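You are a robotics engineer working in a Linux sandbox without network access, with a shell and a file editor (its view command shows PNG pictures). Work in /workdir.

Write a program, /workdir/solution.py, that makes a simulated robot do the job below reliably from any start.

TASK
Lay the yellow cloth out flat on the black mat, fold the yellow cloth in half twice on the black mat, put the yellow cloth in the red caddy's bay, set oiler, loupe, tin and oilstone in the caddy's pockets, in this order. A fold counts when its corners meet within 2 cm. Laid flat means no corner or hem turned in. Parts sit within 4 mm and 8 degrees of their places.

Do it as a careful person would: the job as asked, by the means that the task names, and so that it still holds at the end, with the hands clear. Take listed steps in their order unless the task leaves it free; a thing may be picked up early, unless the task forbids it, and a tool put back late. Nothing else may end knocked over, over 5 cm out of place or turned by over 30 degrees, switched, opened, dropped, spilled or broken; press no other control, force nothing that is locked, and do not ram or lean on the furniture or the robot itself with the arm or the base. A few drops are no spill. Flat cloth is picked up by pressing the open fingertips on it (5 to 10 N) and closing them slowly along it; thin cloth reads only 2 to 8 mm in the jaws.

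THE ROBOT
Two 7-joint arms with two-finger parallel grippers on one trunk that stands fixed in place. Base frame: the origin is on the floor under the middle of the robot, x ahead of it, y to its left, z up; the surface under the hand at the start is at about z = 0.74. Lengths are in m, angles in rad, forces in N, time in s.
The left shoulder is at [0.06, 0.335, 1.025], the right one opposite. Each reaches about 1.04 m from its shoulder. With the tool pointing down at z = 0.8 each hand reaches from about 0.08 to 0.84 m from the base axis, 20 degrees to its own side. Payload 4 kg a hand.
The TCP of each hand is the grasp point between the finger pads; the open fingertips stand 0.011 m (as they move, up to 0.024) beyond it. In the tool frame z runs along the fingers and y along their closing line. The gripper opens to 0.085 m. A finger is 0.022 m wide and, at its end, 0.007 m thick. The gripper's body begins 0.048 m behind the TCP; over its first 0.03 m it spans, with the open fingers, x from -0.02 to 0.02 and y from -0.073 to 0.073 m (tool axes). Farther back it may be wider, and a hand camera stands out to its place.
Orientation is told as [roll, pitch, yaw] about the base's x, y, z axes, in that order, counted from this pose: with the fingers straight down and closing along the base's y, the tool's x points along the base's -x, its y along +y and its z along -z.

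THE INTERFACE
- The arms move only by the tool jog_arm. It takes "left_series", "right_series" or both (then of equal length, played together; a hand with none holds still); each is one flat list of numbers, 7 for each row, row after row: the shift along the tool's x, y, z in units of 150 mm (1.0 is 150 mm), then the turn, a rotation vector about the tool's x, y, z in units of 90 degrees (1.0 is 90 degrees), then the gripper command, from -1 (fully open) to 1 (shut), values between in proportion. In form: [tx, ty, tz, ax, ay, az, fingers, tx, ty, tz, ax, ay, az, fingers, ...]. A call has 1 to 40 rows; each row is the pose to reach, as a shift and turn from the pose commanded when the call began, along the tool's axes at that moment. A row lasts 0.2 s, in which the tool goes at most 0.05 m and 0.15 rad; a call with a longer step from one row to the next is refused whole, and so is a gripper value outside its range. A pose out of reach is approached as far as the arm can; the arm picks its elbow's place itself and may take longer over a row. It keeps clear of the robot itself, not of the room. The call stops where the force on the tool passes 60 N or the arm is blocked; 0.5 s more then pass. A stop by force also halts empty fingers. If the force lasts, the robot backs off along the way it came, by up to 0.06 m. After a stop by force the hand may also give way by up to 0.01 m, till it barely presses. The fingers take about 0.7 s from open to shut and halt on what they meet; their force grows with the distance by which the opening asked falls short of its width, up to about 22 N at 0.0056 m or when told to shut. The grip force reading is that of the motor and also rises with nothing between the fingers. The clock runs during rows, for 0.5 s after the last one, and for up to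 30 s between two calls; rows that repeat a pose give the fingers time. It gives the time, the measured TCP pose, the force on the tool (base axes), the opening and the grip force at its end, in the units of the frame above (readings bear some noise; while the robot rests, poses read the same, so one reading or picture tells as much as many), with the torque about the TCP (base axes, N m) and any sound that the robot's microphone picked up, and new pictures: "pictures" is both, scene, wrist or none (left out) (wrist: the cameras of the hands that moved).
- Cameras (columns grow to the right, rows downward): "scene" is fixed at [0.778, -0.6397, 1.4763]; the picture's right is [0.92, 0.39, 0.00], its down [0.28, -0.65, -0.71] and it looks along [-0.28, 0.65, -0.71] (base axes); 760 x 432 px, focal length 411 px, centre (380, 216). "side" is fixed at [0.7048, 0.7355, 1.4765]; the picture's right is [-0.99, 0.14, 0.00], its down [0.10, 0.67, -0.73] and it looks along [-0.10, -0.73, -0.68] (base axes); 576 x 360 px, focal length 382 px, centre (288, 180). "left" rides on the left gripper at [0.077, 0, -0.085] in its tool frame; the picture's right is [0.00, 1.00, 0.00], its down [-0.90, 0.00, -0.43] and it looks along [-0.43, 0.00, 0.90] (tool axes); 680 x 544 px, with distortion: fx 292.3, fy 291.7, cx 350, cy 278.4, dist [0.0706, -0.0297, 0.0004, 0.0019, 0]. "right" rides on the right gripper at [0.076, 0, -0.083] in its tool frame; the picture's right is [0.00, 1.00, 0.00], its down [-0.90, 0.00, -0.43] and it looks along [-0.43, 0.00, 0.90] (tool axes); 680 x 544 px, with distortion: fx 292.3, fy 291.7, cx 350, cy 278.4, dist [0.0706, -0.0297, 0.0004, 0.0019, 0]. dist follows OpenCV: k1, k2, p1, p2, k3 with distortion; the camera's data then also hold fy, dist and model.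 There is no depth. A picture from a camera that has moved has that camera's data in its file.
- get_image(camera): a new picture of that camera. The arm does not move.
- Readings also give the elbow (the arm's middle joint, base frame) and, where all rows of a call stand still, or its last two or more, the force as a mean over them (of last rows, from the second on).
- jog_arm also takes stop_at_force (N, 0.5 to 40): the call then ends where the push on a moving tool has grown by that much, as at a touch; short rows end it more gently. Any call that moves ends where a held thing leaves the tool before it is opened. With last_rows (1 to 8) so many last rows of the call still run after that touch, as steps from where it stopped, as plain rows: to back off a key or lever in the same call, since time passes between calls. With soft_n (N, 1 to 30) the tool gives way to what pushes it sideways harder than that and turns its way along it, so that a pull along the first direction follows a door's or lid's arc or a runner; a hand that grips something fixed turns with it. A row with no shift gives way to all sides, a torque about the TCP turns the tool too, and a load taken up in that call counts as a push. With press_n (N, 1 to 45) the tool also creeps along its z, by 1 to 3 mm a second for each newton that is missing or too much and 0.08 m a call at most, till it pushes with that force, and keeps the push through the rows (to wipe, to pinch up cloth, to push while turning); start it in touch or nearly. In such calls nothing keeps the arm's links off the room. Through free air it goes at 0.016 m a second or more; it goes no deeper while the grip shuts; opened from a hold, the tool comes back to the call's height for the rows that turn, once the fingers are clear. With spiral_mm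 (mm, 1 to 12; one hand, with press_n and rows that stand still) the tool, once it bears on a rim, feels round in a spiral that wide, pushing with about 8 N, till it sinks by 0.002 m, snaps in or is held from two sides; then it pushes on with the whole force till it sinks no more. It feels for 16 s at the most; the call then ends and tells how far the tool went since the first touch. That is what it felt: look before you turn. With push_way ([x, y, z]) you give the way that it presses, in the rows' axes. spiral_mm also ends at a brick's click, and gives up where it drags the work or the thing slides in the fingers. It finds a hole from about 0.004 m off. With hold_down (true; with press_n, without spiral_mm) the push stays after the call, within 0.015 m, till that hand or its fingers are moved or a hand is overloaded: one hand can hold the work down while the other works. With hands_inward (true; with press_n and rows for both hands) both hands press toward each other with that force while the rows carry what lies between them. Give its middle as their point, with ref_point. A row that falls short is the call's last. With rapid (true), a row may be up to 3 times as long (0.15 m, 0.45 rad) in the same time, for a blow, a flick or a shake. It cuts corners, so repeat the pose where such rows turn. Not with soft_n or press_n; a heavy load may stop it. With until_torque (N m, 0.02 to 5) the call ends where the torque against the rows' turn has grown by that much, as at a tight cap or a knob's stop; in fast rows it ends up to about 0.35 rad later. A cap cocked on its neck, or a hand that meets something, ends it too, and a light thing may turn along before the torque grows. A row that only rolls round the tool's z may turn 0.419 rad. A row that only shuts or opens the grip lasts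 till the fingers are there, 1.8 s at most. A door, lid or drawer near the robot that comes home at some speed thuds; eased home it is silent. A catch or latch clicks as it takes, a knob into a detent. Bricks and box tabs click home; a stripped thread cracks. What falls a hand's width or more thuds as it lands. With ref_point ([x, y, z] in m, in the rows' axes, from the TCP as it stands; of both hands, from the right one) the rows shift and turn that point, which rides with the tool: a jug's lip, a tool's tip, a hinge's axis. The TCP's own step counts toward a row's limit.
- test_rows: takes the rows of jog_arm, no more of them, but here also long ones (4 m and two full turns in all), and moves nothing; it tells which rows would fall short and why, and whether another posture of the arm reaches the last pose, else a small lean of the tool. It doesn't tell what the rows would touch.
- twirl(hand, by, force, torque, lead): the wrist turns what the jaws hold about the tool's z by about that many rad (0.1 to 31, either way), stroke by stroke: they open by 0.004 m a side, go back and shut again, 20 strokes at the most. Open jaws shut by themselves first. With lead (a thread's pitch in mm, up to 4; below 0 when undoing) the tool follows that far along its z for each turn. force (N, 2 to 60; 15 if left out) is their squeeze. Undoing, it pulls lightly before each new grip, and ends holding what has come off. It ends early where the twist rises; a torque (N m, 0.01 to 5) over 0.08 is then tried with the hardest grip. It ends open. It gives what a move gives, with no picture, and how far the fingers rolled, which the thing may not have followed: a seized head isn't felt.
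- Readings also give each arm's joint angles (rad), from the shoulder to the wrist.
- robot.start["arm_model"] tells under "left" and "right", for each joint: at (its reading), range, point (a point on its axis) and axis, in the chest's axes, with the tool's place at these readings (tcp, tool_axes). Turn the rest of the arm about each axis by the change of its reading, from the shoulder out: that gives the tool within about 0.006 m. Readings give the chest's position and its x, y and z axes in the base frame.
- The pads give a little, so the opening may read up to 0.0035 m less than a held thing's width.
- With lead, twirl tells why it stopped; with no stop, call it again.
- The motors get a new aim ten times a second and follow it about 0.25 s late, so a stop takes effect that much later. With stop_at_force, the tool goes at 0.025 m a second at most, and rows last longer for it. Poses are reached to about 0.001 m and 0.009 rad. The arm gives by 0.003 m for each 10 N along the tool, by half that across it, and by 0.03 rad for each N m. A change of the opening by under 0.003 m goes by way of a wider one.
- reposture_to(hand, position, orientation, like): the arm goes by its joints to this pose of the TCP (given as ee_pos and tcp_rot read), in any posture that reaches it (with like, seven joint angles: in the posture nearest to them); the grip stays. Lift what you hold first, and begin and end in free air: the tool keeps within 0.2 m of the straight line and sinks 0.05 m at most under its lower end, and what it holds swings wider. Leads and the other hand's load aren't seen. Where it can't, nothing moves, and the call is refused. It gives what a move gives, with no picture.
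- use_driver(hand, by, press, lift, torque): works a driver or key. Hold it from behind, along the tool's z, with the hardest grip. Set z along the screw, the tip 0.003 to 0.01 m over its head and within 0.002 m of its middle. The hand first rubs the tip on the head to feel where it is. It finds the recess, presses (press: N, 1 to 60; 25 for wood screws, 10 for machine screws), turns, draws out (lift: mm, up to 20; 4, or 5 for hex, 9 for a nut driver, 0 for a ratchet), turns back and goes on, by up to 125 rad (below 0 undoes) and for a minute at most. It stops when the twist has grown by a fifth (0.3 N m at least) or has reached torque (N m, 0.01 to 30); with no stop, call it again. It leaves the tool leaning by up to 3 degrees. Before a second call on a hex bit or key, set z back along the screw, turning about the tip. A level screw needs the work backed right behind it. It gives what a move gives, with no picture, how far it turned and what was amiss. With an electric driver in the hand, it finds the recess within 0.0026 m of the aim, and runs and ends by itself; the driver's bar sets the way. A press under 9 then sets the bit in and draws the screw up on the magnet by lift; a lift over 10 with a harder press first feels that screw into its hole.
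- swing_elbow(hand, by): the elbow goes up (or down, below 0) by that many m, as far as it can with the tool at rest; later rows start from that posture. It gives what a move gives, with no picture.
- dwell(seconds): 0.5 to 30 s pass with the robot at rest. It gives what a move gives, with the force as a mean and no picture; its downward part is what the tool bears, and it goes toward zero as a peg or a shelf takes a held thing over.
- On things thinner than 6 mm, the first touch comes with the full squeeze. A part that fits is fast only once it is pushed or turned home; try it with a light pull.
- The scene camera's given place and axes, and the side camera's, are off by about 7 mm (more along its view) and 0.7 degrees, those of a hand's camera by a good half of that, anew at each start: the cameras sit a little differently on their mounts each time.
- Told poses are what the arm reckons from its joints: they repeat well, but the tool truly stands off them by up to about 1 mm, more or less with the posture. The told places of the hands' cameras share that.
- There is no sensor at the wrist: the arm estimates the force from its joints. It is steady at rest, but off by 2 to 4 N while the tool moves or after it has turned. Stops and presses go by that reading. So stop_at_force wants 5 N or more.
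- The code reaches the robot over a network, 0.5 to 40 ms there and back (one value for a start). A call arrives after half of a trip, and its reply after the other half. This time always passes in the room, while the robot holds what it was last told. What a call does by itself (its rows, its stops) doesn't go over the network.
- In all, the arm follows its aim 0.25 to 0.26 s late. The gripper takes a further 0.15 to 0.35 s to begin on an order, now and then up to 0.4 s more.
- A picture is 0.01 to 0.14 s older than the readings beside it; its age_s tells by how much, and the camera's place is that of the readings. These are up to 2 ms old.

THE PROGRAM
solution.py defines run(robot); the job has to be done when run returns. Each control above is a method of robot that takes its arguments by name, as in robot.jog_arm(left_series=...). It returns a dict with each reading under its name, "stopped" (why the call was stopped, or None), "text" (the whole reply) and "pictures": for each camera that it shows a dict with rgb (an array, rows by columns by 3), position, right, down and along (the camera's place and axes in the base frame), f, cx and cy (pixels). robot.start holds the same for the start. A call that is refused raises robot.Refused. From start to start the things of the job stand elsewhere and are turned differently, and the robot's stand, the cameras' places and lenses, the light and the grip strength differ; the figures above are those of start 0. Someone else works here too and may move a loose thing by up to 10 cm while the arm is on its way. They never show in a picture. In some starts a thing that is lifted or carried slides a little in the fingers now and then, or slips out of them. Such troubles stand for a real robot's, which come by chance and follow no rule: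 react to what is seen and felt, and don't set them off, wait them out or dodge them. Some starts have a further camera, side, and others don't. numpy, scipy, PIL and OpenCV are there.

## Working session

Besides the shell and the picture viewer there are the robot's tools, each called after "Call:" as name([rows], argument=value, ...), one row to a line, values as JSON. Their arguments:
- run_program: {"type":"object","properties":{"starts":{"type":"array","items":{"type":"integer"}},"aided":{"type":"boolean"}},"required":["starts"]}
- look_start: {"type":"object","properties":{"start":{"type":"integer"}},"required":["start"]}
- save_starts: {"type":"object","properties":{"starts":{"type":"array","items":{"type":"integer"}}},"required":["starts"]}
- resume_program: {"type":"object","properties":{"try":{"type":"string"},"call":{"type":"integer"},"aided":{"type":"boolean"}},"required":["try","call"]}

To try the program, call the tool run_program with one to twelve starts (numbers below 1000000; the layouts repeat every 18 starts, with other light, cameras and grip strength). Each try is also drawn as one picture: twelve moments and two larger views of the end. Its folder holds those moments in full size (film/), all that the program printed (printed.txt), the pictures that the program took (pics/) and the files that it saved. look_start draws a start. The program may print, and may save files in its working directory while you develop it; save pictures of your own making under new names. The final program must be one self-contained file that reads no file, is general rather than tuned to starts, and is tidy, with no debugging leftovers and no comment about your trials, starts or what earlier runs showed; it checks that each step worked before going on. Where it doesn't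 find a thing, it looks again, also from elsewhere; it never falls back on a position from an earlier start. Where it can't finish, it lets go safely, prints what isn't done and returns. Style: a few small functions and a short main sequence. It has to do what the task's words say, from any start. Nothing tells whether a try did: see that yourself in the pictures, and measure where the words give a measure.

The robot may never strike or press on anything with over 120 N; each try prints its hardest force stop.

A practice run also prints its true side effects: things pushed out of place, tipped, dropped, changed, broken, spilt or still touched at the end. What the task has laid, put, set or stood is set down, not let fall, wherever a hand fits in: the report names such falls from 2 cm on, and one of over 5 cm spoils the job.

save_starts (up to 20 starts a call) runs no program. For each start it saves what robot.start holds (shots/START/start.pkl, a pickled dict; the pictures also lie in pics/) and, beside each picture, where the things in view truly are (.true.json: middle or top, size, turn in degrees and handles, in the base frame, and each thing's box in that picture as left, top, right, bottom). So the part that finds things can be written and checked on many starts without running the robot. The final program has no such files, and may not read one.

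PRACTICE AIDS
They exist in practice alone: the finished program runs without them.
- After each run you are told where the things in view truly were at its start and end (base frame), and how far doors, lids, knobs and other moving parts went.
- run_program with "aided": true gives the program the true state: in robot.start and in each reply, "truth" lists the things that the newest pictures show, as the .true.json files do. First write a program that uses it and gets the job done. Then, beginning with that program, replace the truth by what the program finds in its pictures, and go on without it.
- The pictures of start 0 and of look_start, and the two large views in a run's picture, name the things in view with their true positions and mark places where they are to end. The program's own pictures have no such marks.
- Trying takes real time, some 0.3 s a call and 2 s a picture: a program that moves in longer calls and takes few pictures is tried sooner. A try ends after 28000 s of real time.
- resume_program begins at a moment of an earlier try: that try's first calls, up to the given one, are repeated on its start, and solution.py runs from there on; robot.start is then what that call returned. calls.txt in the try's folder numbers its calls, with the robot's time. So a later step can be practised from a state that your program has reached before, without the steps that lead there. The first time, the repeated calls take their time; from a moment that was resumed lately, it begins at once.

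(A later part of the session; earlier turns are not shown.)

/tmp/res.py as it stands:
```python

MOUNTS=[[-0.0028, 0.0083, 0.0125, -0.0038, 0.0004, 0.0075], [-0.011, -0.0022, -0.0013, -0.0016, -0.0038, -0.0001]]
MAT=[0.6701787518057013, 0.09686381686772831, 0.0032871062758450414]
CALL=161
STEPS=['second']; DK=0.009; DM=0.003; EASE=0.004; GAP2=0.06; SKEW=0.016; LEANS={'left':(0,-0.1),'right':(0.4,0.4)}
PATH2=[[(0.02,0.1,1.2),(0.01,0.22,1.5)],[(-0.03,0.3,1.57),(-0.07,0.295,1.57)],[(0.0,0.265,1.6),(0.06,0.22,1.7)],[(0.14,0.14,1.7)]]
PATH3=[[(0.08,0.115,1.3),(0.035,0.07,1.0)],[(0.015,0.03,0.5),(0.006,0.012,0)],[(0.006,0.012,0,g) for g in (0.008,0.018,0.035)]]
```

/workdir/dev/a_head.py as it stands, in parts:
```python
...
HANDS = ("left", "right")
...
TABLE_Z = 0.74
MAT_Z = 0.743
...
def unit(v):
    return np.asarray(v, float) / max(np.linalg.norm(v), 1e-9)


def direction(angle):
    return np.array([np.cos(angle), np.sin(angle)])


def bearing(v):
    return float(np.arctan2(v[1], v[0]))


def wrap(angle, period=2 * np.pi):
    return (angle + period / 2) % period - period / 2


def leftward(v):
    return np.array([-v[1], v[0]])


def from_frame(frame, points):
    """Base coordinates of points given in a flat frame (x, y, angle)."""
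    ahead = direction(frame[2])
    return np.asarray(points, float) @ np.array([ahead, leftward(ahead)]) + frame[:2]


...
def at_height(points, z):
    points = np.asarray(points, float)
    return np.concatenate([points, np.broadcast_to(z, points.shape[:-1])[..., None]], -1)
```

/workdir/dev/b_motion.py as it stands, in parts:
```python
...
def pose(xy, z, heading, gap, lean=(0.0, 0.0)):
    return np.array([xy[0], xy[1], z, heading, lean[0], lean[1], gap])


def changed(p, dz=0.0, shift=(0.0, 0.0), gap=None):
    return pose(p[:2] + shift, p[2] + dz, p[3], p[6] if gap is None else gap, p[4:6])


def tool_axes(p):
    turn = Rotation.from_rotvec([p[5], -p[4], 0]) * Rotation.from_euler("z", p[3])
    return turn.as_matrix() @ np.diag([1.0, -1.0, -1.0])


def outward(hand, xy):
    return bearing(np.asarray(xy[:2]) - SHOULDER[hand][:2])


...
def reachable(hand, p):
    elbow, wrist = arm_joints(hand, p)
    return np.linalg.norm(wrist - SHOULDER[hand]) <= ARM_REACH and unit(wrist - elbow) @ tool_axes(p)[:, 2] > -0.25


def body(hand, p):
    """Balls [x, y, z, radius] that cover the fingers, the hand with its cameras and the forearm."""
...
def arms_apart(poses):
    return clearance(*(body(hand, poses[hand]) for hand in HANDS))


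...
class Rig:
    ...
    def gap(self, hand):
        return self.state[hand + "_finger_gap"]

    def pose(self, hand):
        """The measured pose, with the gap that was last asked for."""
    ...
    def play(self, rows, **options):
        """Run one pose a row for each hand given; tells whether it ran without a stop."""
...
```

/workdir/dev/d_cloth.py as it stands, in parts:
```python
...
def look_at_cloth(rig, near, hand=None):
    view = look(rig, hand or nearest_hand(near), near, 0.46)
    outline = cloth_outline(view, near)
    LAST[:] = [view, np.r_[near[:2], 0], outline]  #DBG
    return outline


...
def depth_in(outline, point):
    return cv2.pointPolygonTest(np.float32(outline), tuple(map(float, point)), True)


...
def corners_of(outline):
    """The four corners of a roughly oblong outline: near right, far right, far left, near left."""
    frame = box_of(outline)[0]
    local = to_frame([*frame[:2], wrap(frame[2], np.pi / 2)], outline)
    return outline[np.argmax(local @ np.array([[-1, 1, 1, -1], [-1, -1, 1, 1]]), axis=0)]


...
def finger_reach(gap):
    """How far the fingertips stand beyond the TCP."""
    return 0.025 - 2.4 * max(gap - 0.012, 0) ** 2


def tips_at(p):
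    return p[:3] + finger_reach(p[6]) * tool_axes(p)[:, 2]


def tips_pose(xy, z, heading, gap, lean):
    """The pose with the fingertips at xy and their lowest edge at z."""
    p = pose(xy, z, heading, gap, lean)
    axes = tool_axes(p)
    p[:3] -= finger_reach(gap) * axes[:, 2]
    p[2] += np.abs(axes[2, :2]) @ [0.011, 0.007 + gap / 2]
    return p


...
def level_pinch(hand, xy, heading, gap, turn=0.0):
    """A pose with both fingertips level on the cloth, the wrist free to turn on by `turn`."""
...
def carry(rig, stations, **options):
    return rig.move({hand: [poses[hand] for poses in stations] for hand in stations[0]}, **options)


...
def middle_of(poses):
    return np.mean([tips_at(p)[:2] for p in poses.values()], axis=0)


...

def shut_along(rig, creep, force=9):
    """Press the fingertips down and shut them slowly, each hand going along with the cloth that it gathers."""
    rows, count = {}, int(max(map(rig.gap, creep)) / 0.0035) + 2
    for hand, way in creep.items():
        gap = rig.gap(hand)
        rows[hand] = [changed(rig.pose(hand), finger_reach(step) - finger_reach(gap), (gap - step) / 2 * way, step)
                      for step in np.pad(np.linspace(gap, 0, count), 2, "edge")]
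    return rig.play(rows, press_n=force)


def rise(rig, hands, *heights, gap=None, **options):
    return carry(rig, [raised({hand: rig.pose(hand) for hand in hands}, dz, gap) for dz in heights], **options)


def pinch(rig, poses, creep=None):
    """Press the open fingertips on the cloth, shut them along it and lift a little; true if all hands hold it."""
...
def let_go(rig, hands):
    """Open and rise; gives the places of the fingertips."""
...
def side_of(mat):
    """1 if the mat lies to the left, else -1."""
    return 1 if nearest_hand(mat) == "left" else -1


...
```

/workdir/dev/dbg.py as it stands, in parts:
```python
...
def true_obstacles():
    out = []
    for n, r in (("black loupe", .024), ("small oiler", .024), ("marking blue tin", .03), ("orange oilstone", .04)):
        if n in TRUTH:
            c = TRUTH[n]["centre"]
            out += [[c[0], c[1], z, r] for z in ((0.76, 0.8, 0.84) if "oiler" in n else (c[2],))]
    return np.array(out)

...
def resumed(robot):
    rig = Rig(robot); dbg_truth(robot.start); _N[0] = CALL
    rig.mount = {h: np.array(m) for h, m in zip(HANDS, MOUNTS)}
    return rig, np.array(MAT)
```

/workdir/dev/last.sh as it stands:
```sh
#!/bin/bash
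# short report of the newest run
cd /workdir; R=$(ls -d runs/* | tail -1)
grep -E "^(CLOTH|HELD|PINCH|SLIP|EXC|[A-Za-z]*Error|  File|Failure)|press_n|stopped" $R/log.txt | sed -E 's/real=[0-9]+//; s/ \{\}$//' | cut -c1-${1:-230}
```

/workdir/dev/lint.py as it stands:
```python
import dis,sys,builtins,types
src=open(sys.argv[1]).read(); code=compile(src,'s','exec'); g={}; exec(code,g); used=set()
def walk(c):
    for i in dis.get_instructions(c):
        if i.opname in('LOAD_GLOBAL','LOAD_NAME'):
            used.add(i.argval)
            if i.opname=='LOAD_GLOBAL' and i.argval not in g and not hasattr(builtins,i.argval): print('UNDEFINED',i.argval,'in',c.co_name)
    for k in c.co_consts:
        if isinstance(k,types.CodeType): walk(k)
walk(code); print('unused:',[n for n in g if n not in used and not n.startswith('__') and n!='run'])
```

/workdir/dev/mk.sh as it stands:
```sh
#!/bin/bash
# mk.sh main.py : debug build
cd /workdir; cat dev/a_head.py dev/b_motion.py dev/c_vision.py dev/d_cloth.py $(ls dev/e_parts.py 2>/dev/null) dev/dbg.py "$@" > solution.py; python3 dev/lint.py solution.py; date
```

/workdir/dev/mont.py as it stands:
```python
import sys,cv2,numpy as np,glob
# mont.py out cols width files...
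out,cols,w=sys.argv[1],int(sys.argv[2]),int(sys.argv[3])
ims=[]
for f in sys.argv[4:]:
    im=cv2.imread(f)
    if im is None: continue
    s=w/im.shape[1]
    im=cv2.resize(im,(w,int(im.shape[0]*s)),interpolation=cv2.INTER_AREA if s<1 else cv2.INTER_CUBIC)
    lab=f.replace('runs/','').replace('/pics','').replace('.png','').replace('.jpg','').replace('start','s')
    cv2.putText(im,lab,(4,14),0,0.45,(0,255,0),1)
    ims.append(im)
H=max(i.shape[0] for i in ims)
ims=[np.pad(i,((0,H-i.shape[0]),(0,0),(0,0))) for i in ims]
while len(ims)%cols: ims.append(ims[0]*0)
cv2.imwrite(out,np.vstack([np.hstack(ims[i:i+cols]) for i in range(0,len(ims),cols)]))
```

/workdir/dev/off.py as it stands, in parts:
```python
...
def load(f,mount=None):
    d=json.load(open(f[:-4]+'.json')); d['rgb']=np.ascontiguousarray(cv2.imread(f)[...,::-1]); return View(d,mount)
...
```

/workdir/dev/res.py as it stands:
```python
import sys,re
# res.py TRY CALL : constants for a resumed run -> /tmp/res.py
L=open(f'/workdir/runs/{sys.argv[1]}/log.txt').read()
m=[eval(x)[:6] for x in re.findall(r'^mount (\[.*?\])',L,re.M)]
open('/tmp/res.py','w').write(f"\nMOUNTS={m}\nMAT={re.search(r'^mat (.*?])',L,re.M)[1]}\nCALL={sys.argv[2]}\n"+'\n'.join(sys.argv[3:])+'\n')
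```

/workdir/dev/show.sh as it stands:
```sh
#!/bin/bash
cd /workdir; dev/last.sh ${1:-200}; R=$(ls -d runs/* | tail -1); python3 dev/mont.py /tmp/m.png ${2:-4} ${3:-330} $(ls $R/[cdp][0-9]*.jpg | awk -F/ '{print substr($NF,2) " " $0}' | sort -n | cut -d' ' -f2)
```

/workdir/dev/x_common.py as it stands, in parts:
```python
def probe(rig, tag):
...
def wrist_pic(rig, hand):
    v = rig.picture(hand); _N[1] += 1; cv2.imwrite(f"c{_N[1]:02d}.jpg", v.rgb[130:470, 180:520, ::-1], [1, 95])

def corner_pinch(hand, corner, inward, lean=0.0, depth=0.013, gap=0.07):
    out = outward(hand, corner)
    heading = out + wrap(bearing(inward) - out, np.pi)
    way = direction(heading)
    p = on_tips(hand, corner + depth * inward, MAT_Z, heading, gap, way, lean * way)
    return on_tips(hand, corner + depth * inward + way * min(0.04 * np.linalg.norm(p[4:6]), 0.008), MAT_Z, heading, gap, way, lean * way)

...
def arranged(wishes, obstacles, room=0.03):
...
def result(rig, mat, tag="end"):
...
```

View /workdir/start0/pics/000_scene.png

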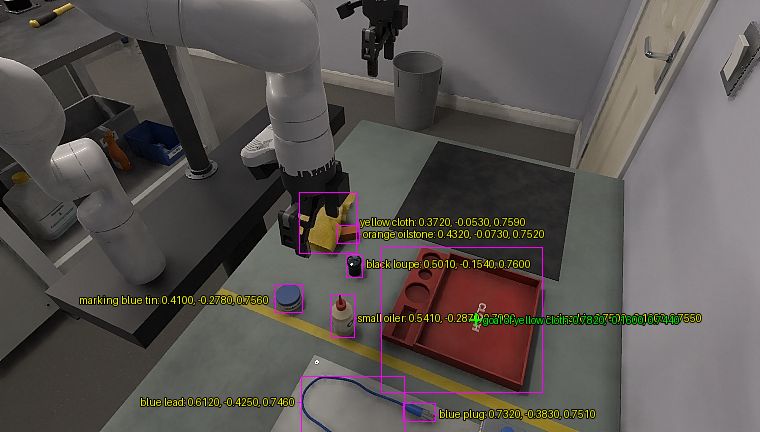

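```bash
cd /workdir; cat >> dev/x_common.py <<'EOF'

def turned(p, rotvec, xy, z, gap=0.0):
    """The pose p turned about base axes, with its fingertips at xy and z."""
    axes = Rotation.from_rotvec(rotvec).as_matrix() @ tool_axes(p)
    lean = unit(axes[:2, 2]) * np.arccos(-axes[2, 2])
    side = Rotation.from_rotvec([-lean[1], lean[0], 0]).apply(axes[:, 0])
    return tips_pose(xy, z, p[3] + wrap(bearing(side) - p[3]), gap, lean)

def flipped(p, way, pitch, splay, xy, z, gap=0.0):
    axis = at_height(leftward(way), 0.0)
    fingers = tool_axes(p)[:, 2]
    q = turned(p, splay * unit(np.cross(fingers, axis * np.sign(axis @ fingers))), xy, z)
    return turned(q, pitch * axis, xy, z, gap)
EOF
cat > /tmp/f.py <<'EOF'
exec(open('/workdir/dev/a_head.py').read()+open('/workdir/dev/b_motion.py').read()+open('/workdir/dev/c_vision.py').read()+open('/workdir/dev/d_cloth.py').read()+open('/workdir/dev/x_common.py').read())
way=np.array([1.0,0])
for mat in [(.67,.095),(.72,.195),(.72,.245),(.67,-.355)]:
    ys=np.clip(0,mat[1]-0.06,mat[1]+0.11); xn=mat[0]-0.17
    P={h:corner_pinch(h,np.array([xn,ys+s*0.07]),unit([1,-s]),0.7,0.006,0.06) for h,s in zip(HANDS,(1,-1))}
    print(mat,'pinch',round(arms_apart(P),3),[np.round(p[3:6],2) for p in P.values()],[round((body(h,p)[:,2]-body(h,p)[:,3])[[0,1,2,6,7,10,11]].min()-TABLE_Z,3) for h,p in P.items()])
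    xe=mat[0]-0.198+0.015+0.148-0.04
    for splay in (0,0.2,0.35,0.5):
        out=[]
        for pitch in np.arange(0,2,0.05):
            Q={h:flipped(P[h],way,pitch,splay,np.array([xe,ys+s*0.052]),MAT_Z+0.018,0.03) for h,s in zip(HANDS,(1,-1))}
            if not all(reachable(h,q) for h,q in Q.items()): break
            out.append(round(arms_apart(Q),3)); L=Q; pp=pitch
        print('  splay',splay,'pitch',round(pp,2),'apart',min(out),out[-1],np.round(L['right'][3:6],2),'lean',np.linalg.norm(L['right'][4:6]).round(2),'j7',[round(q[3]-outward(h,q),2) for h,q in L.items()],'table',[round((body(h,p)[:,2]-body(h,p)[:,3])[[0,1,2,6,7,10,11]].min()-TABLE_Z,3) for h,p in L.items()])
EOF
python3 /tmp/f.py
```

```text
(0.67, 0.095) pinch 0.055 [array([-0.79,  0.49, -0.49]), array([0.79, 0.49, 0.49])] [np.float64(0.021), np.float64(0.021)]
  splay 0 pitch 1.1 apart 0.064 0.064 [ 0.51 -0.52  0.5 ] lean 0.72 j7 [np.float64(-0.1), np.float64(0.0)] table [np.float64(0.05), np.float64(0.05)]
  splay 0.2 pitch 1.25 apart 0.072 0.072 [ 0.39 -0.59  0.72] lean 0.94 j7 [np.float64(0.01), np.float64(-0.11)] table [np.float64(0.033), np.float64(0.033)]
  splay 0.35 pitch 1.35 apart 0.078 0.078 [ 0.28 -0.61  0.9 ] lean 1.08 j7 [np.float64(0.12), np.float64(-0.22)] table [np.float64(0.021), np.float64(0.021)]
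  splay 0.5 pitch 1.45 apart 0.085 0.085 [ 0.14 -0.58  1.07] lean 1.22 j7 [np.float64(0.25), np.float64(-0.35)] table [np.float64(0.01), np.float64(0.01)]
(0.72, 0.195) pinch 0.055 [array([-0.79,  0.49, -0.49]), array([0.79, 0.49, 0.49])] [np.float64(0.021), np.float64(0.021)]
  splay 0 pitch 0.8 apart 0.064 0.064 [ 0.59 -0.24  0.48] lean 0.54 j7 [np.float64(-0.36), np.float64(-0.01)] table [np.float64(0.06), np.float64(0.06)]
  splay 0.2 pitch 0.9 apart 0.072 0.072 [ 0.52 -0.31  0.69] lean 0.75 j7 [np.float64(-0.3), np.float64(-0.07)] table [np.float64(0.046), np.float64(0.046)]
  splay 0.35 pitch 1.0 apart 0.078 0.078 [ 0.45 -0.35  0.85] lean 0.92 j7 [np.float64(-0.23), np.float64(-0.15)] table [np.float64(0.032), np.float64(0.032)]
  splay 0.5 pitch 1.15 apart 0.085 0.085 [ 0.32 -0.4   1.02] lean 1.09 j7 [np.float64(-0.11), np.float64(-0.27)] table [np.float64(0.017), np.float64(0.017)]
(0.72, 0.245) pinch 0.055 [array([-0.79,  0.49, -0.49]), array([0.79, 0.49, 0.49])] [np.float64(0.021), np.float64(0.021)]
  splay 0 pitch 0.7 apart 0.064 0.064 [ 0.61 -0.15  0.47] lean 0.5 j7 [np.float64(-0.47), np.float64(-0.05)] table [np.float64(0.064), np.float64(0.064)]
  splay 0.2 pitch 0.85 apart 0.072 0.072 [ 0.54 -0.26  0.68] lean 0.73 j7 [np.float64(-0.4), np.float64(-0.11)] table [np.float64(0.048), np.float64(0.048)]
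  splay 0.35 pitch 0.95 apart 0.078 0.078 [ 0.47 -0.31  0.84] lean 0.9 j7 [np.float64(-0.34), np.float64(-0.18)] table [np.float64(0.034), np.float64(0.034)]
  splay 0.5 pitch 1.05 apart 0.085 0.085 [ 0.38 -0.34  1.  ] lean 1.06 j7 [np.float64(-0.25), np.float64(-0.27)] table [np.float64(0.02), np.float64(0.02)]
(0.67, -0.355) pinch 0.055 [array([-0.79,  0.49, -0.49]), array([0.79, 0.49, 0.49])] [np.float64(0.021), np.float64(0.021)]
  splay 0 pitch 0.75 apart 0.064 0.064 [ 0.6  -0.2   0.48] lean 0.52 j7 [np.float64(0.16), np.float64(0.55)] table [np.float64(0.062), np.float64(0.062)]
  splay 0.2 pitch 0.95 apart 0.072 0.072 [ 0.51 -0.35  0.69] lean 0.77 j7 [np.float64(0.25), np.float64(0.46)] table [np.float64(0.043), np.float64(0.043)]
  splay 0.35 pitch 1.05 apart 0.078 0.078 [ 0.43 -0.39  0.85] lean 0.94 j7 [np.float64(0.33), np.float64(0.39)] table [np.float64(0.03), np.float64(0.03)]
  splay 0.5 pitch 1.1 apart 0.085 0.085 [ 0.35 -0.37  1.01] lean 1.07 j7 [np.float64(0.4), np.float64(0.32)] table [np.float64(0.018), np.float64(0.018)]
```

```bash
cd /workdir; cat > dev/e21.py <<'EOF'

def fold1_stations(poses, mat, obstacles):
    tips = {h: tips_at(p)[:2] for h, p in poses.items()}; mid = middle_of(poses)
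    side = side_of(mat)
    turn = wrap(mat[2] + (0 if side > 0 else np.pi) - bearing(tips["left"] - tips["right"]))
    way = leftward(direction(mat[2]))
    hems = from_frame(mat, [-0.025, np.clip(-mat[1], -0.06, 0.1) - 0.07])
    def st(place, t, h, lean):
        return arranged({hand: (from_frame([*place, t * turn], tips[hand] - mid), MAT_Z + h, p[3] + t * turn, 0.0, lean * way) for hand, p in poses.items()}, obstacles)
    start = hems + 0.07 * way
    up = [st(mid, 0, 0.08, 0), st(mid, 0, 0.15, 0)] + [st(mid + t * (start - mid), t, 0.15, 0.3 * t) for t in (0.25, 0.5, 0.75, 1)]
    down = [st(hems + x * way, 1, h, l) for x, h, l in ((0.07, 0.135, 0.3), (-0.04 * -1, 0.097, 0.4), (0.135, 0.014, 0.4))]
    return up, down
EOF
cat > dev/e21.py <<'EOF'

def fold1_stations(poses, mat, obstacles):
    tips = {h: tips_at(p)[:2] for h, p in poses.items()}; mid = middle_of(poses)
    turn = wrap(mat[2] + (0 if side_of(mat) > 0 else np.pi) - bearing(tips["left"] - tips["right"]))
    way = leftward(direction(mat[2]))
    hems = from_frame(mat, [-0.025, np.clip(-mat[1], -0.05, 0.1) - 0.07])
    def st(place, t, h, lean):
        return arranged({hand: (from_frame([*place, t * turn], tips[hand] - mid), MAT_Z + h, p[3] + t * turn, 0.0, lean * way) for hand, p in poses.items()}, obstacles)
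    start = hems - 0.07 * way
    up = [st(mid, 0, 0.08, 0), st(mid, 0, 0.15, 0)] + [st(mid + t * (start - mid), t, 0.15, 0.3 * t) for t in (0.25, 0.5, 0.75, 1)]
    down = [st(hems + x * way, 1, h, l) for x, h, l in ((-0.07, 0.135, 0.3), (0.04, 0.097, 0.4), (0.135, 0.014, 0.4))]
    return up, down

def first(rig, mat):
    o = look_at_cloth(rig, mat); c = corners_of(o)
    middles = c[2:].mean(0), c[:2].mean(0)
    line = unit(middles[0] - middles[1])
    poses = {hand: level_pinch(hand, middle - side * (0.012 - depth_in(o, middle)) * line + BIAS1 * leftward(line), bearing(line), 0.04, -side_of(mat) * np.pi / 2) for hand, middle, side in zip(HANDS, middles, (1, -1))}
    assert pinch(rig, poses)
    up, down = fold1_stations({h: rig.pose(h) for h in HANDS}, mat, true_obstacles())
    carry(rig, up[:2], speed=0.1); probe(rig, "up")
    carry(rig, up[2:], speed=0.1); probe(rig, "turned")
    carry(rig, down, speed=0.1); probe(rig, "down")
    let_go(rig, HANDS)
    result(rig, mat)

def second(rig, mat):
    o = look_at_cloth(rig, mat); c = corners_of(o)
    way = unit(c[1:3].mean(0) - c[[0, 3]].mean(0)); across = leftward(way)
    S = dict(zip(HANDS, (1, -1)))
    poses = {"left": corner_pinch("left", c[3], unit(way - across), LEAN0, DM, GAP2), "right": corner_pinch("right", c[0], unit(way + across), LEAN0, DK, GAP2)}
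    assert pinch(rig, poses, {h: -S[h] * across * EASE / GAP2 for h in HANDS})
    probe(rig, "pinched")
    now = {h: rig.pose(h) for h in HANDS}
    dbg("HELD corners", np.round(c * 1000).tolist(), [np.round(tips_at(p) * 1000).tolist() for p in now.values()], [rig.gap(h) for h in HANDS])
    def st(x, h, pitch, splay, gap=0, out=0):
        return {hand: flipped(p, way, pitch, splay, tips_at(p)[:2] + x * way + out * S[hand] * across, MAT_Z + h, gap) for hand, p in now.items()}
    for seg in PATH2:
        ss = [st(*s) for s in seg]
        carry(rig, ss, speed=0.07); probe(rig, str(seg[-1]) + str([reachable(h, p) for h, p in ss[-1].items()].count(False)) + str([rig.state[h + "_ft_force"][1] for h in HANDS]))
        if seg[-1][1] < 0.035: wrist_pic(rig, "right")
    rise(rig, HANDS, 0.02, 0.039); rise(rig, HANDS, 0.039)
    result(rig, mat)

@guarded
def run(robot):
    rig, mat = resumed(robot)
    for step in STEPS: globals()[step](rig, mat)
EOF
cat > /tmp/f.py <<'EOF'
exec(''.join(open('/workdir/dev/'+f+'.py').read() for f in 'a_head b_motion c_vision d_cloth dbg x_common e21'.split()))
dbg=lambda *a:None
for mat in [(.67,.095,0),(.72,.045,0),(.72,.195,0),(.72,.245,0),(.67,-.355,0)]:
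    mat=np.array(mat); c=mat[:2]+[-0.02,-0.025*side_of(mat)]
    P={h:level_pinch(h,c+[0,s*0.135],np.pi/2,0.04,-side_of(mat)*np.pi/2) for h,s in zip(HANDS,(1,-1))}
    up,down=fold1_stations(P,mat,np.zeros((0,4)))
    print(mat,[round(arms_apart(s),3) for s in [P]+up+down]); print('   ',[[np.round(p[3:6],2).tolist() for p in s.values()] for s in (P,up[-1],down[-1])])
EOF
python3 /tmp/f.py | sed 's/np.float64//g'
```

```text
[0.67  0.095 0.   ] [(0.066), (0.066), (0.066), (0.067), (0.062), (0.052), (0.028), (0.03), (0.032), (0.016)]
    [[[1.57, 0.0, 0.0], [1.57, 0.0, 0.0]], [[0.0, 0.51, -0.05], [0.0, -0.0, 0.3]], [[0.0, 0.25, 0.28], [0.0, -0.0, 0.4]]]
[0.72  0.045 0.   ] [(0.066), (0.066), (0.066), (0.067), (0.064), (0.055), (0.024), (0.025), (0.018), (0.02)]
    [[[1.57, 0.0, 0.0], [1.57, 0.0, 0.0]], [[0.0, 0.67, -0.19], [-0.0, 0.0, 0.3]], [[0.0, 0.42, 0.17], [-0.0, -0.0, 0.4]]]
[0.72  0.195 0.   ] [(0.082), (0.068), (0.072), (0.059), (0.053), (0.043), (0.015), (0.016), (0.01), (0.011)]
    [[[1.57, 0.0, 0.0], [1.57, 0.0, 0.18]], [[-0.0, 0.5, 0.03], [0.0, -0.0, 0.3]], [[-0.0, 0.27, 0.27], [0.0, 0.03, 0.44]]]
[0.72  0.245 0.   ] [(0.103), (0.074), (0.078), (0.062), (0.052), (0.041), (0.012), (0.01), (0.011), (0.012)]
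    [[[1.57, 0.0, 0.0], [1.57, -0.0, 0.34]], [[0.0, 0.45, 0.08], [0.0, 0.01, 0.31]], [[0.0, 0.23, 0.28], [0.0, 0.01, 0.49]]]
[ 0.67  -0.355  0.   ] [(0.114), (0.086), (0.091), (0.099), (0.105), (0.063), (0.04), (0.04), (0.01), (0.009)]
    [[[-1.57, 0.0, -0.42], [-1.57, 0.0, 0.0]], [[0.0, 0.39, -0.37], [0.0, 0.14, 0.29]], [[0.0, 0.15, 0.18], [0.0, 0.07, 0.48]]]
```

```bash
cd /workdir; cat > /tmp/p2.txt <<'EOF'
STEPS=['first','second']; BIAS1=0.001
DK=0.009; DM=0.003; EASE=0.004; GAP2=0.06; LEAN0=0.7
PATH2=[[(0.0,0.06,0.15,0.1),(0.01,0.15,0.4,0.2)],[(0.05,0.11,0.8,0.4),(0.085,0.05,1.05,0.5)],[(0.095,0.018,1.05,0.5)],[(0.095,0.018,1.05,0.5,g) for g in (0.008,0.018,0.035)]]
EOF
python3 dev/res.py 010_start1 148 "$(cat /tmp/p2.txt)"; dev/mk.sh /tmp/res.py dev/x_common.py dev/e21.py; rm -f /tmp/m.png
```

```text
unused: ['find_mat', 'calibrate', 'spread', 'fold_once', 'fold_again', 'stow', 'path', 'first', 'second']
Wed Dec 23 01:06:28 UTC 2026
```

Call:
resume_program(try="010_start1", call=148, aided=true)

```text
start 1: the program ran to its end; ended at 441 s after 44 calls; force stops 0; side effects: none; picture: runs/040_start1/film.png
truly, at the start (base frame, m): yellow cloth middle [0.387, -0.197, 0.756], its own corners [[0.313, -0.264, 0.741], [0.369, -0.156, 0.741], [0.421, -0.118, 0.762], [0.328, -0.276, 0.744]], 25% lying open; black mat top [0.67, 0.095, 0.743], turned -90.0 degrees; red caddy's bay top [0.732, -0.26, 0.744], turned -90.0 degrees; black loupe middle [0.413, -0.075, 0.76], turned -11.0 degrees; small oiler middle [0.525, -0.432, 0.799], turned 89.0 degrees; marking blue tin middle [0.468, -0.208, 0.756], turned -169.0 degrees; orange oilstone middle [0.483, -0.337, 0.752], turned 46.0 degrees; red caddy middle [0.7, -0.26, 0.755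], turned -90.0 degrees; blue plug middle [0.682, -0.483, 0.751], turned -90.0 degrees; blue lead middle [0.562, -0.525, 0.746]; blue plug middle [0.682, -0.567, 0.751], turned -90.0 degrees; yellow plug middle [0.682, -0.633, 0.751], turned -90.0 degrees; yellow lead middle [0.562, -0.675, 0.746]
truly, at the end (base frame, m): yellow cloth middle [0.625, 0.062, 0.75], its own corners [[0.705, -0.013, 0.744], [0.707, -0.003, 0.751], [0.639, 0.008, 0.775], [0.67, 0.005, 0.77]], 30% lying open; black mat top [0.67, 0.095, 0.743], turned -90.0 degrees; red caddy's bay top [0.732, -0.26, 0.744], turned -90.0 degrees; black loupe middle [0.413, -0.075, 0.76], turned -11.0 degrees; small oiler middle [0.525, -0.432, 0.799], turned 89.0 degrees; marking blue tin middle [0.468, -0.208, 0.756], turned -169.0 degrees; orange oilstone middle [0.483, -0.337, 0.752], turned 46.0 degrees; red caddy middle [0.7, -0.26, 0.755], turned -90.0 degrees; blue lead middle [0.562, -0.525, 0.746]; blue plug middle [0.682, -0.483, 0.751], turned -90.0 degrees; blue plug middle [0.682, -0.567, 0.751], turned -90.0 degrees
```

```bash
cd /workdir; dev/show.sh 200 4 330
```

```text
  #154 t=386.2  {'press_n': 9} | l [0.625, 0.212, 0.769, 1.575, 0.002, 0.002] gap=0.0035 F=[0.5, -1.6, 0.3] | r [0.628, -0.057, 0.77, 1.575, 0.003, 0.0] gap=0.0043 F=[0.1, 1.5, 1.1] stopped in row 14 
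  #155 t=388.9  {'press_n': 9} | l [0.626, 0.211, 0.768, 1.575, 0.007, 0.0] gap=0.0023 F=[-2.5, -0.6, 8.3] | r [0.629, -0.057, 0.769, 1.573, 0.007, 0.0] gap=0.0023 F=[-1.3, 0.1, 8.8]
HELD arranged [[0.25, 0.28], [-0.0, 0.4]] -0.0
HELD up tip [627, 77, 151] [[-12, 146, 35], [-12, 139, 30], [-8, -156, 31], [-4, -145, 33]] spread 302
HELD turned tip [646, -94, 153] [[150, 16, 50], [144, 13, 41], [-150, 9, 32], [-140, 5, 31]] spread 300
HELD down tip [645, 111, 17] [[145, -115, 2], [140, -107, 11], [-155, -104, 1], [-150, -112, 1]] spread 300
HELD end open 0.5 top 0.759 tip [0, 0, -743] [[790, -4, 1], [785, 3, 11], [490, 7, 1], [495, -1, 1]] spread 300
  #174 t=425.8  {'press_n': 9} | l [0.504, 0.12, 0.768, -0.795, 0.496, -0.503] gap=0.0039 F=[-1.7, 2.5, 9.5] | r [0.504, 0.017, 0.769, 0.776, 0.504, 0.493] gap=0.007 F=[-3.9, -2.2, 8.4]
HELD pinched tip [517, 68, 24] [[260, -79, 1], [261, -67, 8], [-15, -58, 22], [-19, -55, 35]] spread 282
HELD corners [[494.0, 3.0], [790.0, 0.0], [793.0, 123.0], [500.0, 128.0]] [[516.0, 108.0, 768.0], [517.0, 28.0, 767.0]] [0.0039, 0.0066]
HELD (0.01, 0.15, 0.4, 0.2)0[-0.7, 1.5] tip [527, 67, 158] [[178, -81, 1], [180, -70, 8], [-15, -57, 159], [-2, -52, 173]] spread 250
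HELD (0.085, 0.05, 1.05, 0.5)0[-0.1, -1.3] tip [601, 67, 56] [[104, -81, 1], [106, -70, 8], [-13, -57, 62], [6, -56, 66]] spread 134
HELD (0.095, 0.018, 1.05, 0.5)0[0.5, -0.9] tip [611, 66, 24] [[94, -80, 1], [96, -69, 8], [-14, -57, 30], [6, -56, 34]] spread 114
HELD (0.095, 0.018, 1.05, 0.5, 0.035)0[-0.2, -0.1] tip [0, 0, -743] [[705, -14, 1], [707, -3, 8], [615, 8, 38], [624, 12, 46]] spread 99
HELD end open 0.3 top 0.777 tip [0, 0, -743] [[705, -13, 1], [707, -3, 8], [639, 8, 32], [670, 5, 27]] spread 75
```

View /tmp/m.png

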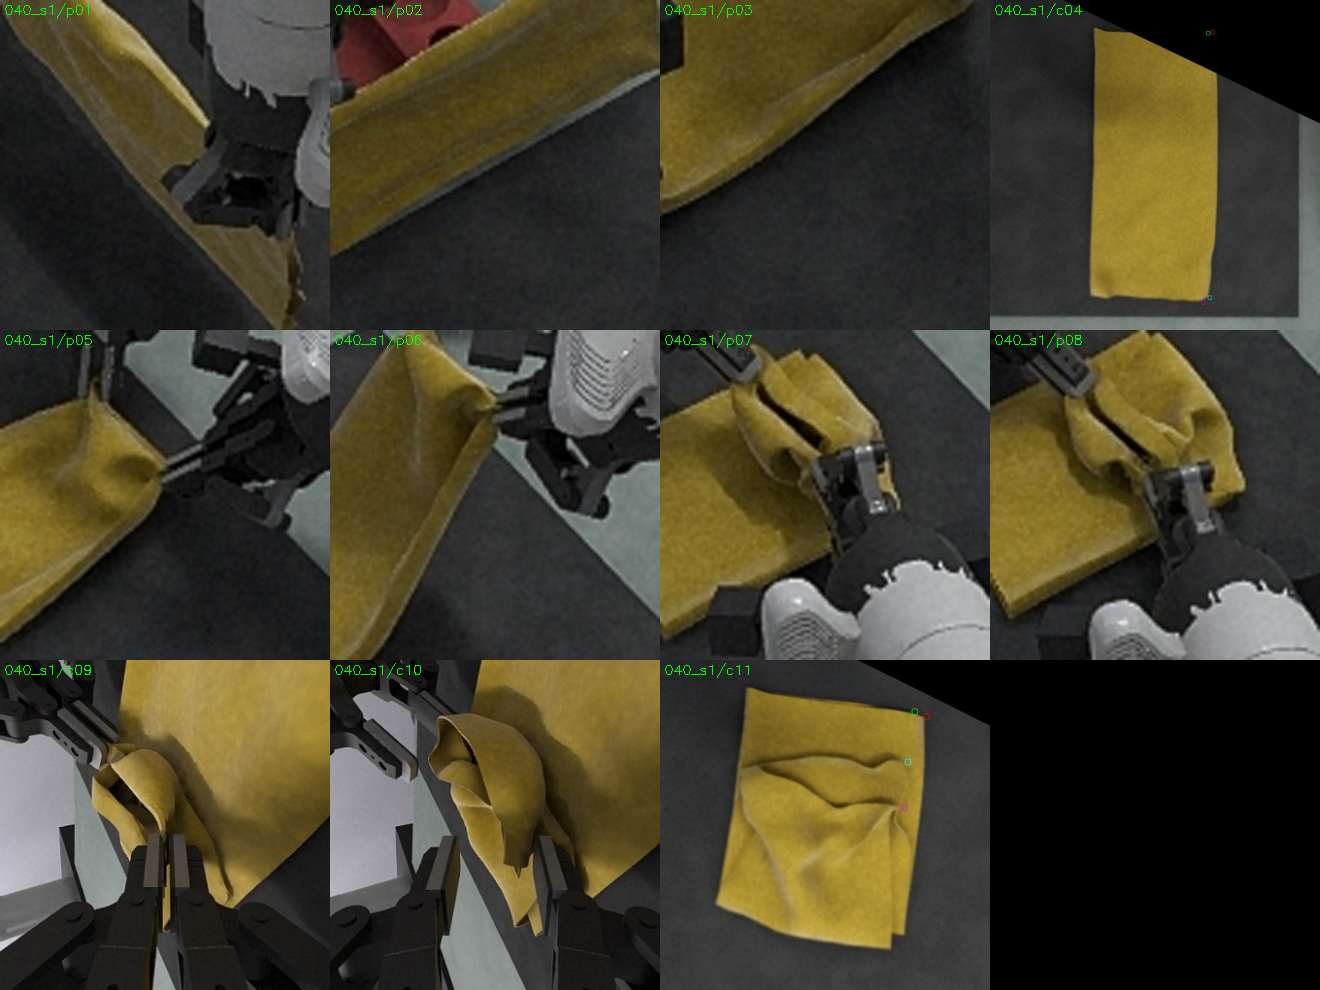

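```bash
cd /workdir; sed -n 160,172p runs/040_start1/calls.txt | cut -c1-100; head -3 runs/040_start1/calls.txt | cut -c1-100; grep -n "#16[3-9]\|#17[0-1]" runs/040_start1/log.txt | cut -c1-140
```

```text
160 397.1 s get_image
161 400.5 s jog_arm
162 400.5 s get_image
163 401.8 s jog_arm
164 403.3 s jog_arm
165 403.3 s get_image
166 405.6 s jog_arm
167 405.6 s get_image
168 405.9 s get_image
169 407.4 s jog_arm
170 407.5 s get_image
171 411.1 s jog_arm
172 412.9 s jog_arm
1 2.8 s jog_arm
2 6.5 s jog_arm
3 9.2 s jog_arm
15:  #163 t=401.8 real=96  | l [0.773, 0.105, 0.785, 0.001, 0.244, 0.276] gap=0.0382 F=[-0.3, -1.5, -0.7] | r [0.511, 0.101, 0.783, -0.008, 
16:  #164 t=403.3 real=98  | l [0.773, 0.105, 0.904, -0.003, 0.3, 0.256] gap=0.0382 F=[0.3, -0.9, 0.3] | r [0.512, 0.1, 0.902, -0.011, 0.003
17:  #166 t=405.6 real=101  | l [0.606, 0.078, 0.958, -0.442, -0.001, 0.004] gap=0.0846 F=[1.1, -2.5, 0.1] | r [0.449, -0.3, 1.001, 0.091, 0
19:  #169 t=407.4 real=105  | l [0.618, 0.116, 1.116, -0.37, 0.084, -0.035] gap=0.0846 F=[0.3, -1.4, -1.3] | r [0.451, -0.262, 0.999, 0.179,
20:  #171 t=411.1 real=110  | r [0.496, 0.006, 0.886, 0.774, 0.497, 0.494] gap=0.0597 F=[-0.6, 1.7, -0.5] | l [0.499, 0.129, 0.884, -0.801, 
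```

```bash
cd /workdir; cat > /tmp/p2.txt <<'EOF'
STEPS=['second']
DK=0.009; DM=0.003; EASE=0.0; GAP2=0.06; LEAN0=0.7; O=0.012; X=0.145
PATH2=[[(0.0,0.06,0.15,0.1,0,O/2),(0.01,0.15,0.4,0.2,0,O*.7)],[(0.08,0.105,0.8,0.4,0,O),(X-0.015,0.05,1.05,0.5,0,O)],[(X,0.018,1.05,0.5,0,O)],[(X,0.018,1.05,0.5,g,O) for g in (0.008,0.018,0.035)]]
EOF
python3 dev/res.py 010_start1 168 "$(cat /tmp/p2.txt)"; dev/mk.sh /tmp/res.py dev/x_common.py dev/e21.py; rm -f /tmp/m.png
```

```text
UNDEFINED BIAS1 in first
unused: ['find_mat', 'calibrate', 'spread', 'fold_once', 'fold_again', 'stow', 'path', 'first', 'second']
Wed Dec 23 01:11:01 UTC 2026
```

Call:
resume_program(try="040_start1", call=168, aided=true)

```text
start 1: the program ran to its end; ended at 447 s after 25 calls; force stops 0; side effects: none; picture: runs/041_start1/film.png
truly, at the start (base frame, m): yellow cloth middle [0.387, -0.197, 0.756], its own corners [[0.313, -0.264, 0.741], [0.369, -0.156, 0.741], [0.421, -0.118, 0.762], [0.328, -0.276, 0.744]], 25% lying open; black mat top [0.67, 0.095, 0.743], turned -90.0 degrees; red caddy's bay top [0.732, -0.26, 0.744], turned -90.0 degrees; black loupe middle [0.413, -0.075, 0.76], turned -11.0 degrees; small oiler middle [0.525, -0.432, 0.799], turned 89.0 degrees; marking blue tin middle [0.468, -0.208, 0.756], turned -169.0 degrees; orange oilstone middle [0.483, -0.337, 0.752], turned 46.0 degrees; red caddy middle [0.7, -0.26, 0.755], turned -90.0 degrees; blue plug middle [0.682, -0.483, 0.751], turned -90.0 degrees; blue lead middle [0.562, -0.525, 0.746]; blue plug middle [0.682, -0.567, 0.751], turned -90.0 degrees; yellow plug middle [0.682, -0.633, 0.751], turned -90.0 degrees; yellow lead middle [0.562, -0.675, 0.746]
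truly, at the end (base frame, m): yellow cloth middle [0.65, 0.071, 0.751], its own corners [[0.704, -0.004, 0.744], [0.706, 0.009, 0.748], [0.691, 0.002, 0.765], [0.714, 0.005, 0.754]], 24% lying open; black mat top [0.67, 0.095, 0.743], turned -90.0 degrees; red caddy's bay top [0.732, -0.26, 0.744], turned -90.0 degrees; black loupe middle [0.413, -0.075, 0.76], turned -11.0 degrees; small oiler middle [0.525, -0.432, 0.799], turned 89.0 degrees; marking blue tin middle [0.468, -0.208, 0.756], turned -169.0 degrees; orange oilstone middle [0.483, -0.337, 0.752], turned 46.0 degrees; red caddy middle [0.7, -0.26, 0.755], turned -90.0 degrees; blue lead middle [0.562, -0.525, 0.746]; blue plug middle [0.682, -0.483, 0.751], turned -90.0 degrees; blue plug middle [0.682, -0.567, 0.751], turned -90.0 degrees
```

```bash
cd /workdir; dev/show.sh 200 4 330
```

```text
  #174 t=424.7  {'press_n': 9} | l [0.504, 0.118, 0.768, -0.8, 0.49, -0.504] gap=0.0039 F=[0.7, -0.6, -1.4] | r [0.506, 0.014, 0.768, 0.778, 0.502, 0.492] gap=0.0066 F=[-1.7, 0.4, 0.8] stopped in row 
  #175 t=431.8  {'press_n': 9} | l [0.505, 0.117, 0.768, -0.8, 0.496, -0.504] gap=0.0031 F=[-2.5, 2.8, 8.4] | r [0.506, 0.018, 0.769, 0.782, 0.499, 0.495] gap=0.0035 F=[-5.5, -0.5, 7.5]
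HELD pinched tip [520, 66, 24] [[255, -76, 1], [255, -64, 8], [-12, -51, 18], [-15, -54, 29]] spread 272
HELD corners [[493.0, 3.0], [791.0, -0.0], [791.0, 124.0], [500.0, 127.0]] [[519.0, 104.0, 767.0], [521.0, 28.0, 767.0]] [0.0031, 0.0035]
HELD (0.01, 0.15, 0.4, 0.2, 0, 0.0084)0[-5.1, 2.6] tip [529, 66, 159] [[176, -66, 1], [177, -56, 8], [-14, -57, 156], [-13, -62, 164]] spread 249
HELD (0.13, 0.05, 1.05, 0.5, 0, 0.012)0[-7.5, 5.3] tip [649, 65, 57] [[56, -65, 1], [57, -55, 8], [-12, -60, 61], [1, -65, 66]] spread 90
HELD (0.145, 0.018, 1.05, 0.5, 0, 0.012)0[-5.4, 1.7] tip [665, 65, 24] [[40, -65, 1], [41, -55, 8], [-7, -69, 29], [7, -50, 24]] spread 54
HELD (0.145, 0.018, 1.05, 0.5, 0.035, 0.012)0[-0.1, -3.0] tip [0, 0, -743] [[704, -3, 1], [706, 9, 7], [672, 2, 29], [713, 6, 12]] spread 44
HELD end open 0.24 top 0.776 tip [0, 0, -743] [[704, -4, 1], [706, 9, 5], [691, 2, 22], [714, 5, 11]] spread 25
```

View /tmp/m.png

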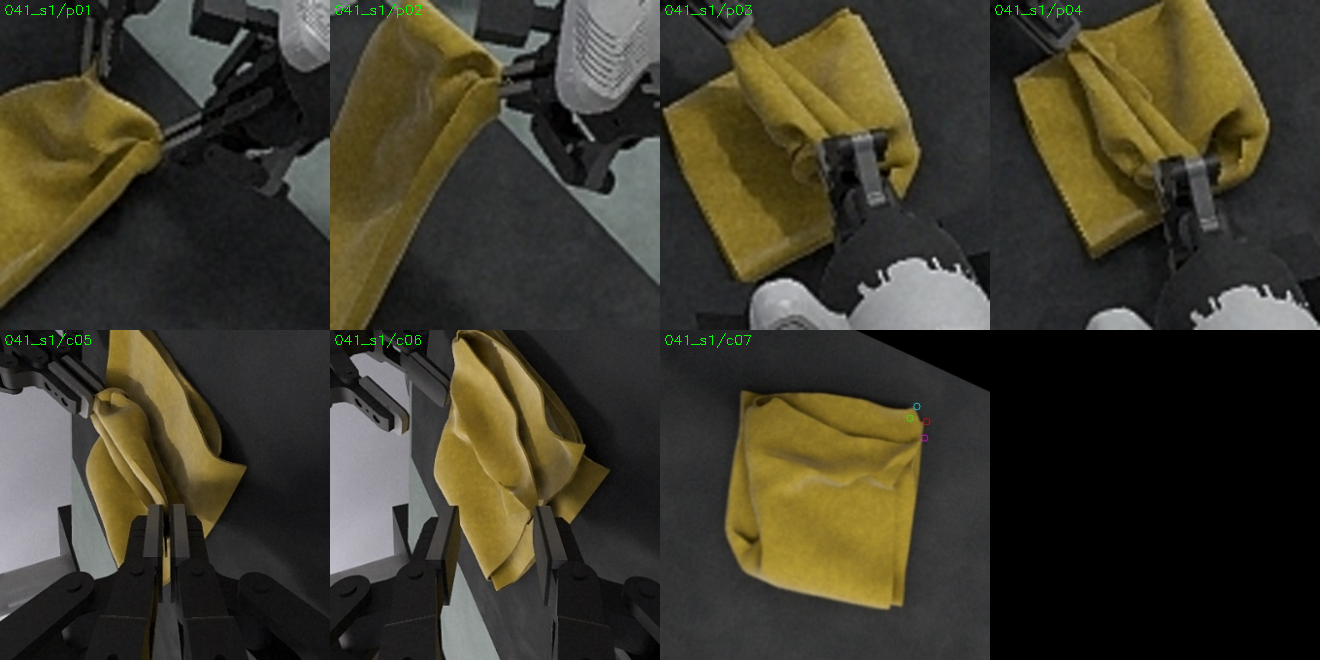

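```bash
cd /workdir; for r in runs/02[0-9]_start1 runs/03[0-8]_start1; do echo -n "${r:5:3} "; grep -E "^(HELD end|CLOTH (quarter|end))" $r/log.txt | cut -c1-150 | head -2; done; python3 - <<'EOF'
import json,glob
f=sorted(glob.glob('/workdir/runs/041_start1/pics/*.true.json'))
print(f[-3:])
for x in f[-1:]:
    for t in json.load(open(x)):
        if 'cloth' in t['name']: print(t)
EOF
ls runs/041_start1/pics | tail -8
```

```text
020 CLOTH quarter [[0.614, 0.077, 0.747], [0.49, 0.087, 0.778], [0.516, 0.12, 0.744], [0.581, 0.082, 0.751]] 0.28 0.782 hems [0.128, 0.054, 0.076, 0.034] 
021 CLOTH quarter [[0.655, 0.072, 0.744], [0.56, 0.13, 0.767], [0.591, 0.086, 0.744], [0.634, 0.09, 0.752]] 0.27 0.789 hems [0.114, 0.059, 0.044, 0.029] {
022 CLOTH quarter [[0.598, 0.075, 0.748], [0.618, 0.073, 0.752], [0.601, 0.069, 0.744], [0.598, 0.028, 0.744]] 0.27 0.777 hems [0.02, 0.019, 0.041, 0.047]
CLOTH end [[0.79, -0.217, 0.749], [0.801, -0.203, 0.754], [0.785, -0.206, 0.746], [0.78, -0.233, 0.745]] 0.28 0.778 hems [0.018, 0.018, 0.027, 0.019] 
023 024 CLOTH quarter [[0.604, 0.081, 0.748], [0.567, 0.107, 0.754], [0.575, 0.108, 0.749], [0.608, 0.071, 0.749]] 0.28 0.781 hems [0.046, 0.009, 0.05, 0.011]
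CLOTH end [[0.82, -0.228, 0.748], [0.724, -0.159, 0.757], [0.729, -0.155, 0.75], [0.775, -0.191, 0.754]] 0.3 0.777 hems [0.119, 0.009, 0.059, 0.059] {
025 CLOTH end [[0.664, 0.201, 0.745], [0.658, 0.195, 0.757], [0.649, -0.082, 0.747], [0.65, -0.082, 0.754]] 0.48 0.766 hems [0.015, 0.277, 0.007, 0.283] {
026 027 028 029 030 CLOTH quarter [[0.673, 0.217, 0.745], [0.663, 0.214, 0.751], [0.723, 0.048, 0.75], [0.654, 0.214, 0.771]] 0.35 0.771 hems [0.012, 0.177, 0.181, 0.032]
HELD end tip [0, 0, -743] [[673, 217, 2], [663, 214, 8], [723, 48, 7], [654, 214, 28]] spread 180
031 CLOTH quarter [[0.665, 0.213, 0.744], [0.657, 0.211, 0.745], [0.649, 0.257, 0.761], [0.663, 0.258, 0.77]] 0.26 0.781 hems [0.008, 0.049, 0.017, 0.052]
HELD end tip [0, 0, -743] [[665, 213, 1], [657, 211, 2], [649, 257, 18], [663, 258, 27]] spread 53
032 CLOTH quarter [[0.654, 0.041, 0.744], [0.449, 0.053, 0.742], [0.535, 0.062, 0.744], [0.667, -0.028, 0.75]] 0.36 0.774 hems [0.205, 0.086, 0.16, 0.07] 
HELD end tip [0, 0, -743] [[654, 41, 1], [449, 53, -1], [535, 62, 1], [667, -28, 7]] spread 232
033 HELD end open 0.28 top 0.782 tip [0, 0, -743] [[664, 221, 2], [662, 215, 1], [663, 220, 19], [629, 252, 5]] spread 49
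034 HELD end open 0.24 top 0.776 tip [0, 0, -743] [[673, 219, 1], [664, 215, 2], [643, 238, 16], [652, 241, 21]] spread 38
035 036 HELD end open 0.24 top 0.788 tip [0, 0, -743] [[671, 214, 1], [661, 212, 3], [652, 206, 22], [653, 239, 25]] spread 39
037 HELD end open 0.3 top 0.786 tip [0, 0, -743] [[631, 93, 1], [622, 90, 1], [669, 80, 9], [680, 91, 13]] spread 59
038 HELD end open 0.24 top 0.793 tip [0, 0, -743] [[673, 216, 1], [663, 215, 4], [653, 227, 21], [661, 224, 25]] spread 30
[]
224_right.json
224_right.png
227_scene.json
227_scene.png
229_left.json
229_left.png
230_scene.json
230_scene.png
```

```bash
cd /workdir; python3 - <<'EOF'
s=open('dev/d_cloth.py').read()
a=s.index('def shut_along'); b=s.index('def rise')
s=s[:a]+'''def downward(rig, hands):
    """Straight down, in the tools' axes."""
    return unit(-sum(tool_axes(rig.pose(hand))[2] for hand in hands)).tolist()


def shut_along(rig, creep, force=9):
    """Press the fingertips down and shut them slowly, each hand going along with the cloth that it gathers."""
    rows, count = {}, int(max(map(rig.gap, creep)) / 0.0035) + 2
    for hand, way in creep.items():
        p = changed(rig.pose(hand), gap=rig.gap(hand))
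        rows[hand] = [regapped(changed(p, shift=(p[6] - gap) / 2 * way), gap)
                      for gap in np.pad(np.linspace(p[6], 0, count), 2, "edge")]
    return rig.play(rows, press_n=force, push_way=downward(rig, creep))


'''+s[b:]
s=s.replace('''def tips_pose(''','''def regapped(p, gap):
    """The pose with another gap and the fingertips as far out as before."""
    place = tips_at(p) - finger_reach(gap) * tool_axes(p)[:, 2]
    return pose(place, place[2], p[3], gap, p[4:6])


def tips_pose(''',1)
open('dev/d_cloth.py','w').write(s)
EOF
cat > /tmp/p2.txt <<'EOF'
STEPS=['second']; BIAS1=0
DK=0.009; DM=0.003; EASE=0.0; GAP2=0.06; LEAN0=0.7; O=0.004; X=0.15
PATH2=[[(0.0,0.06,0.15,0.1,0,O/2),(0.01,0.15,0.4,0.2,0,O*.7)],[(0.08,0.105,0.8,0.4,0,O),(X-0.015,0.05,1.05,0.5,0,O)],[(X,0.018,1.05,0.5,0,O)],[(X,0.018,1.05,0.5,g,O) for g in (0.008,0.018,0.035)]]
EOF
python3 dev/res.py 010_start1 168 "$(cat /tmp/p2.txt)"; dev/mk.sh /tmp/res.py dev/x_common.py dev/e21.py; rm -f /tmp/m.png
```

```text
unused: ['find_mat', 'calibrate', 'spread', 'fold_once', 'fold_again', 'stow', 'path', 'first', 'second']
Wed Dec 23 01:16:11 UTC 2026
```

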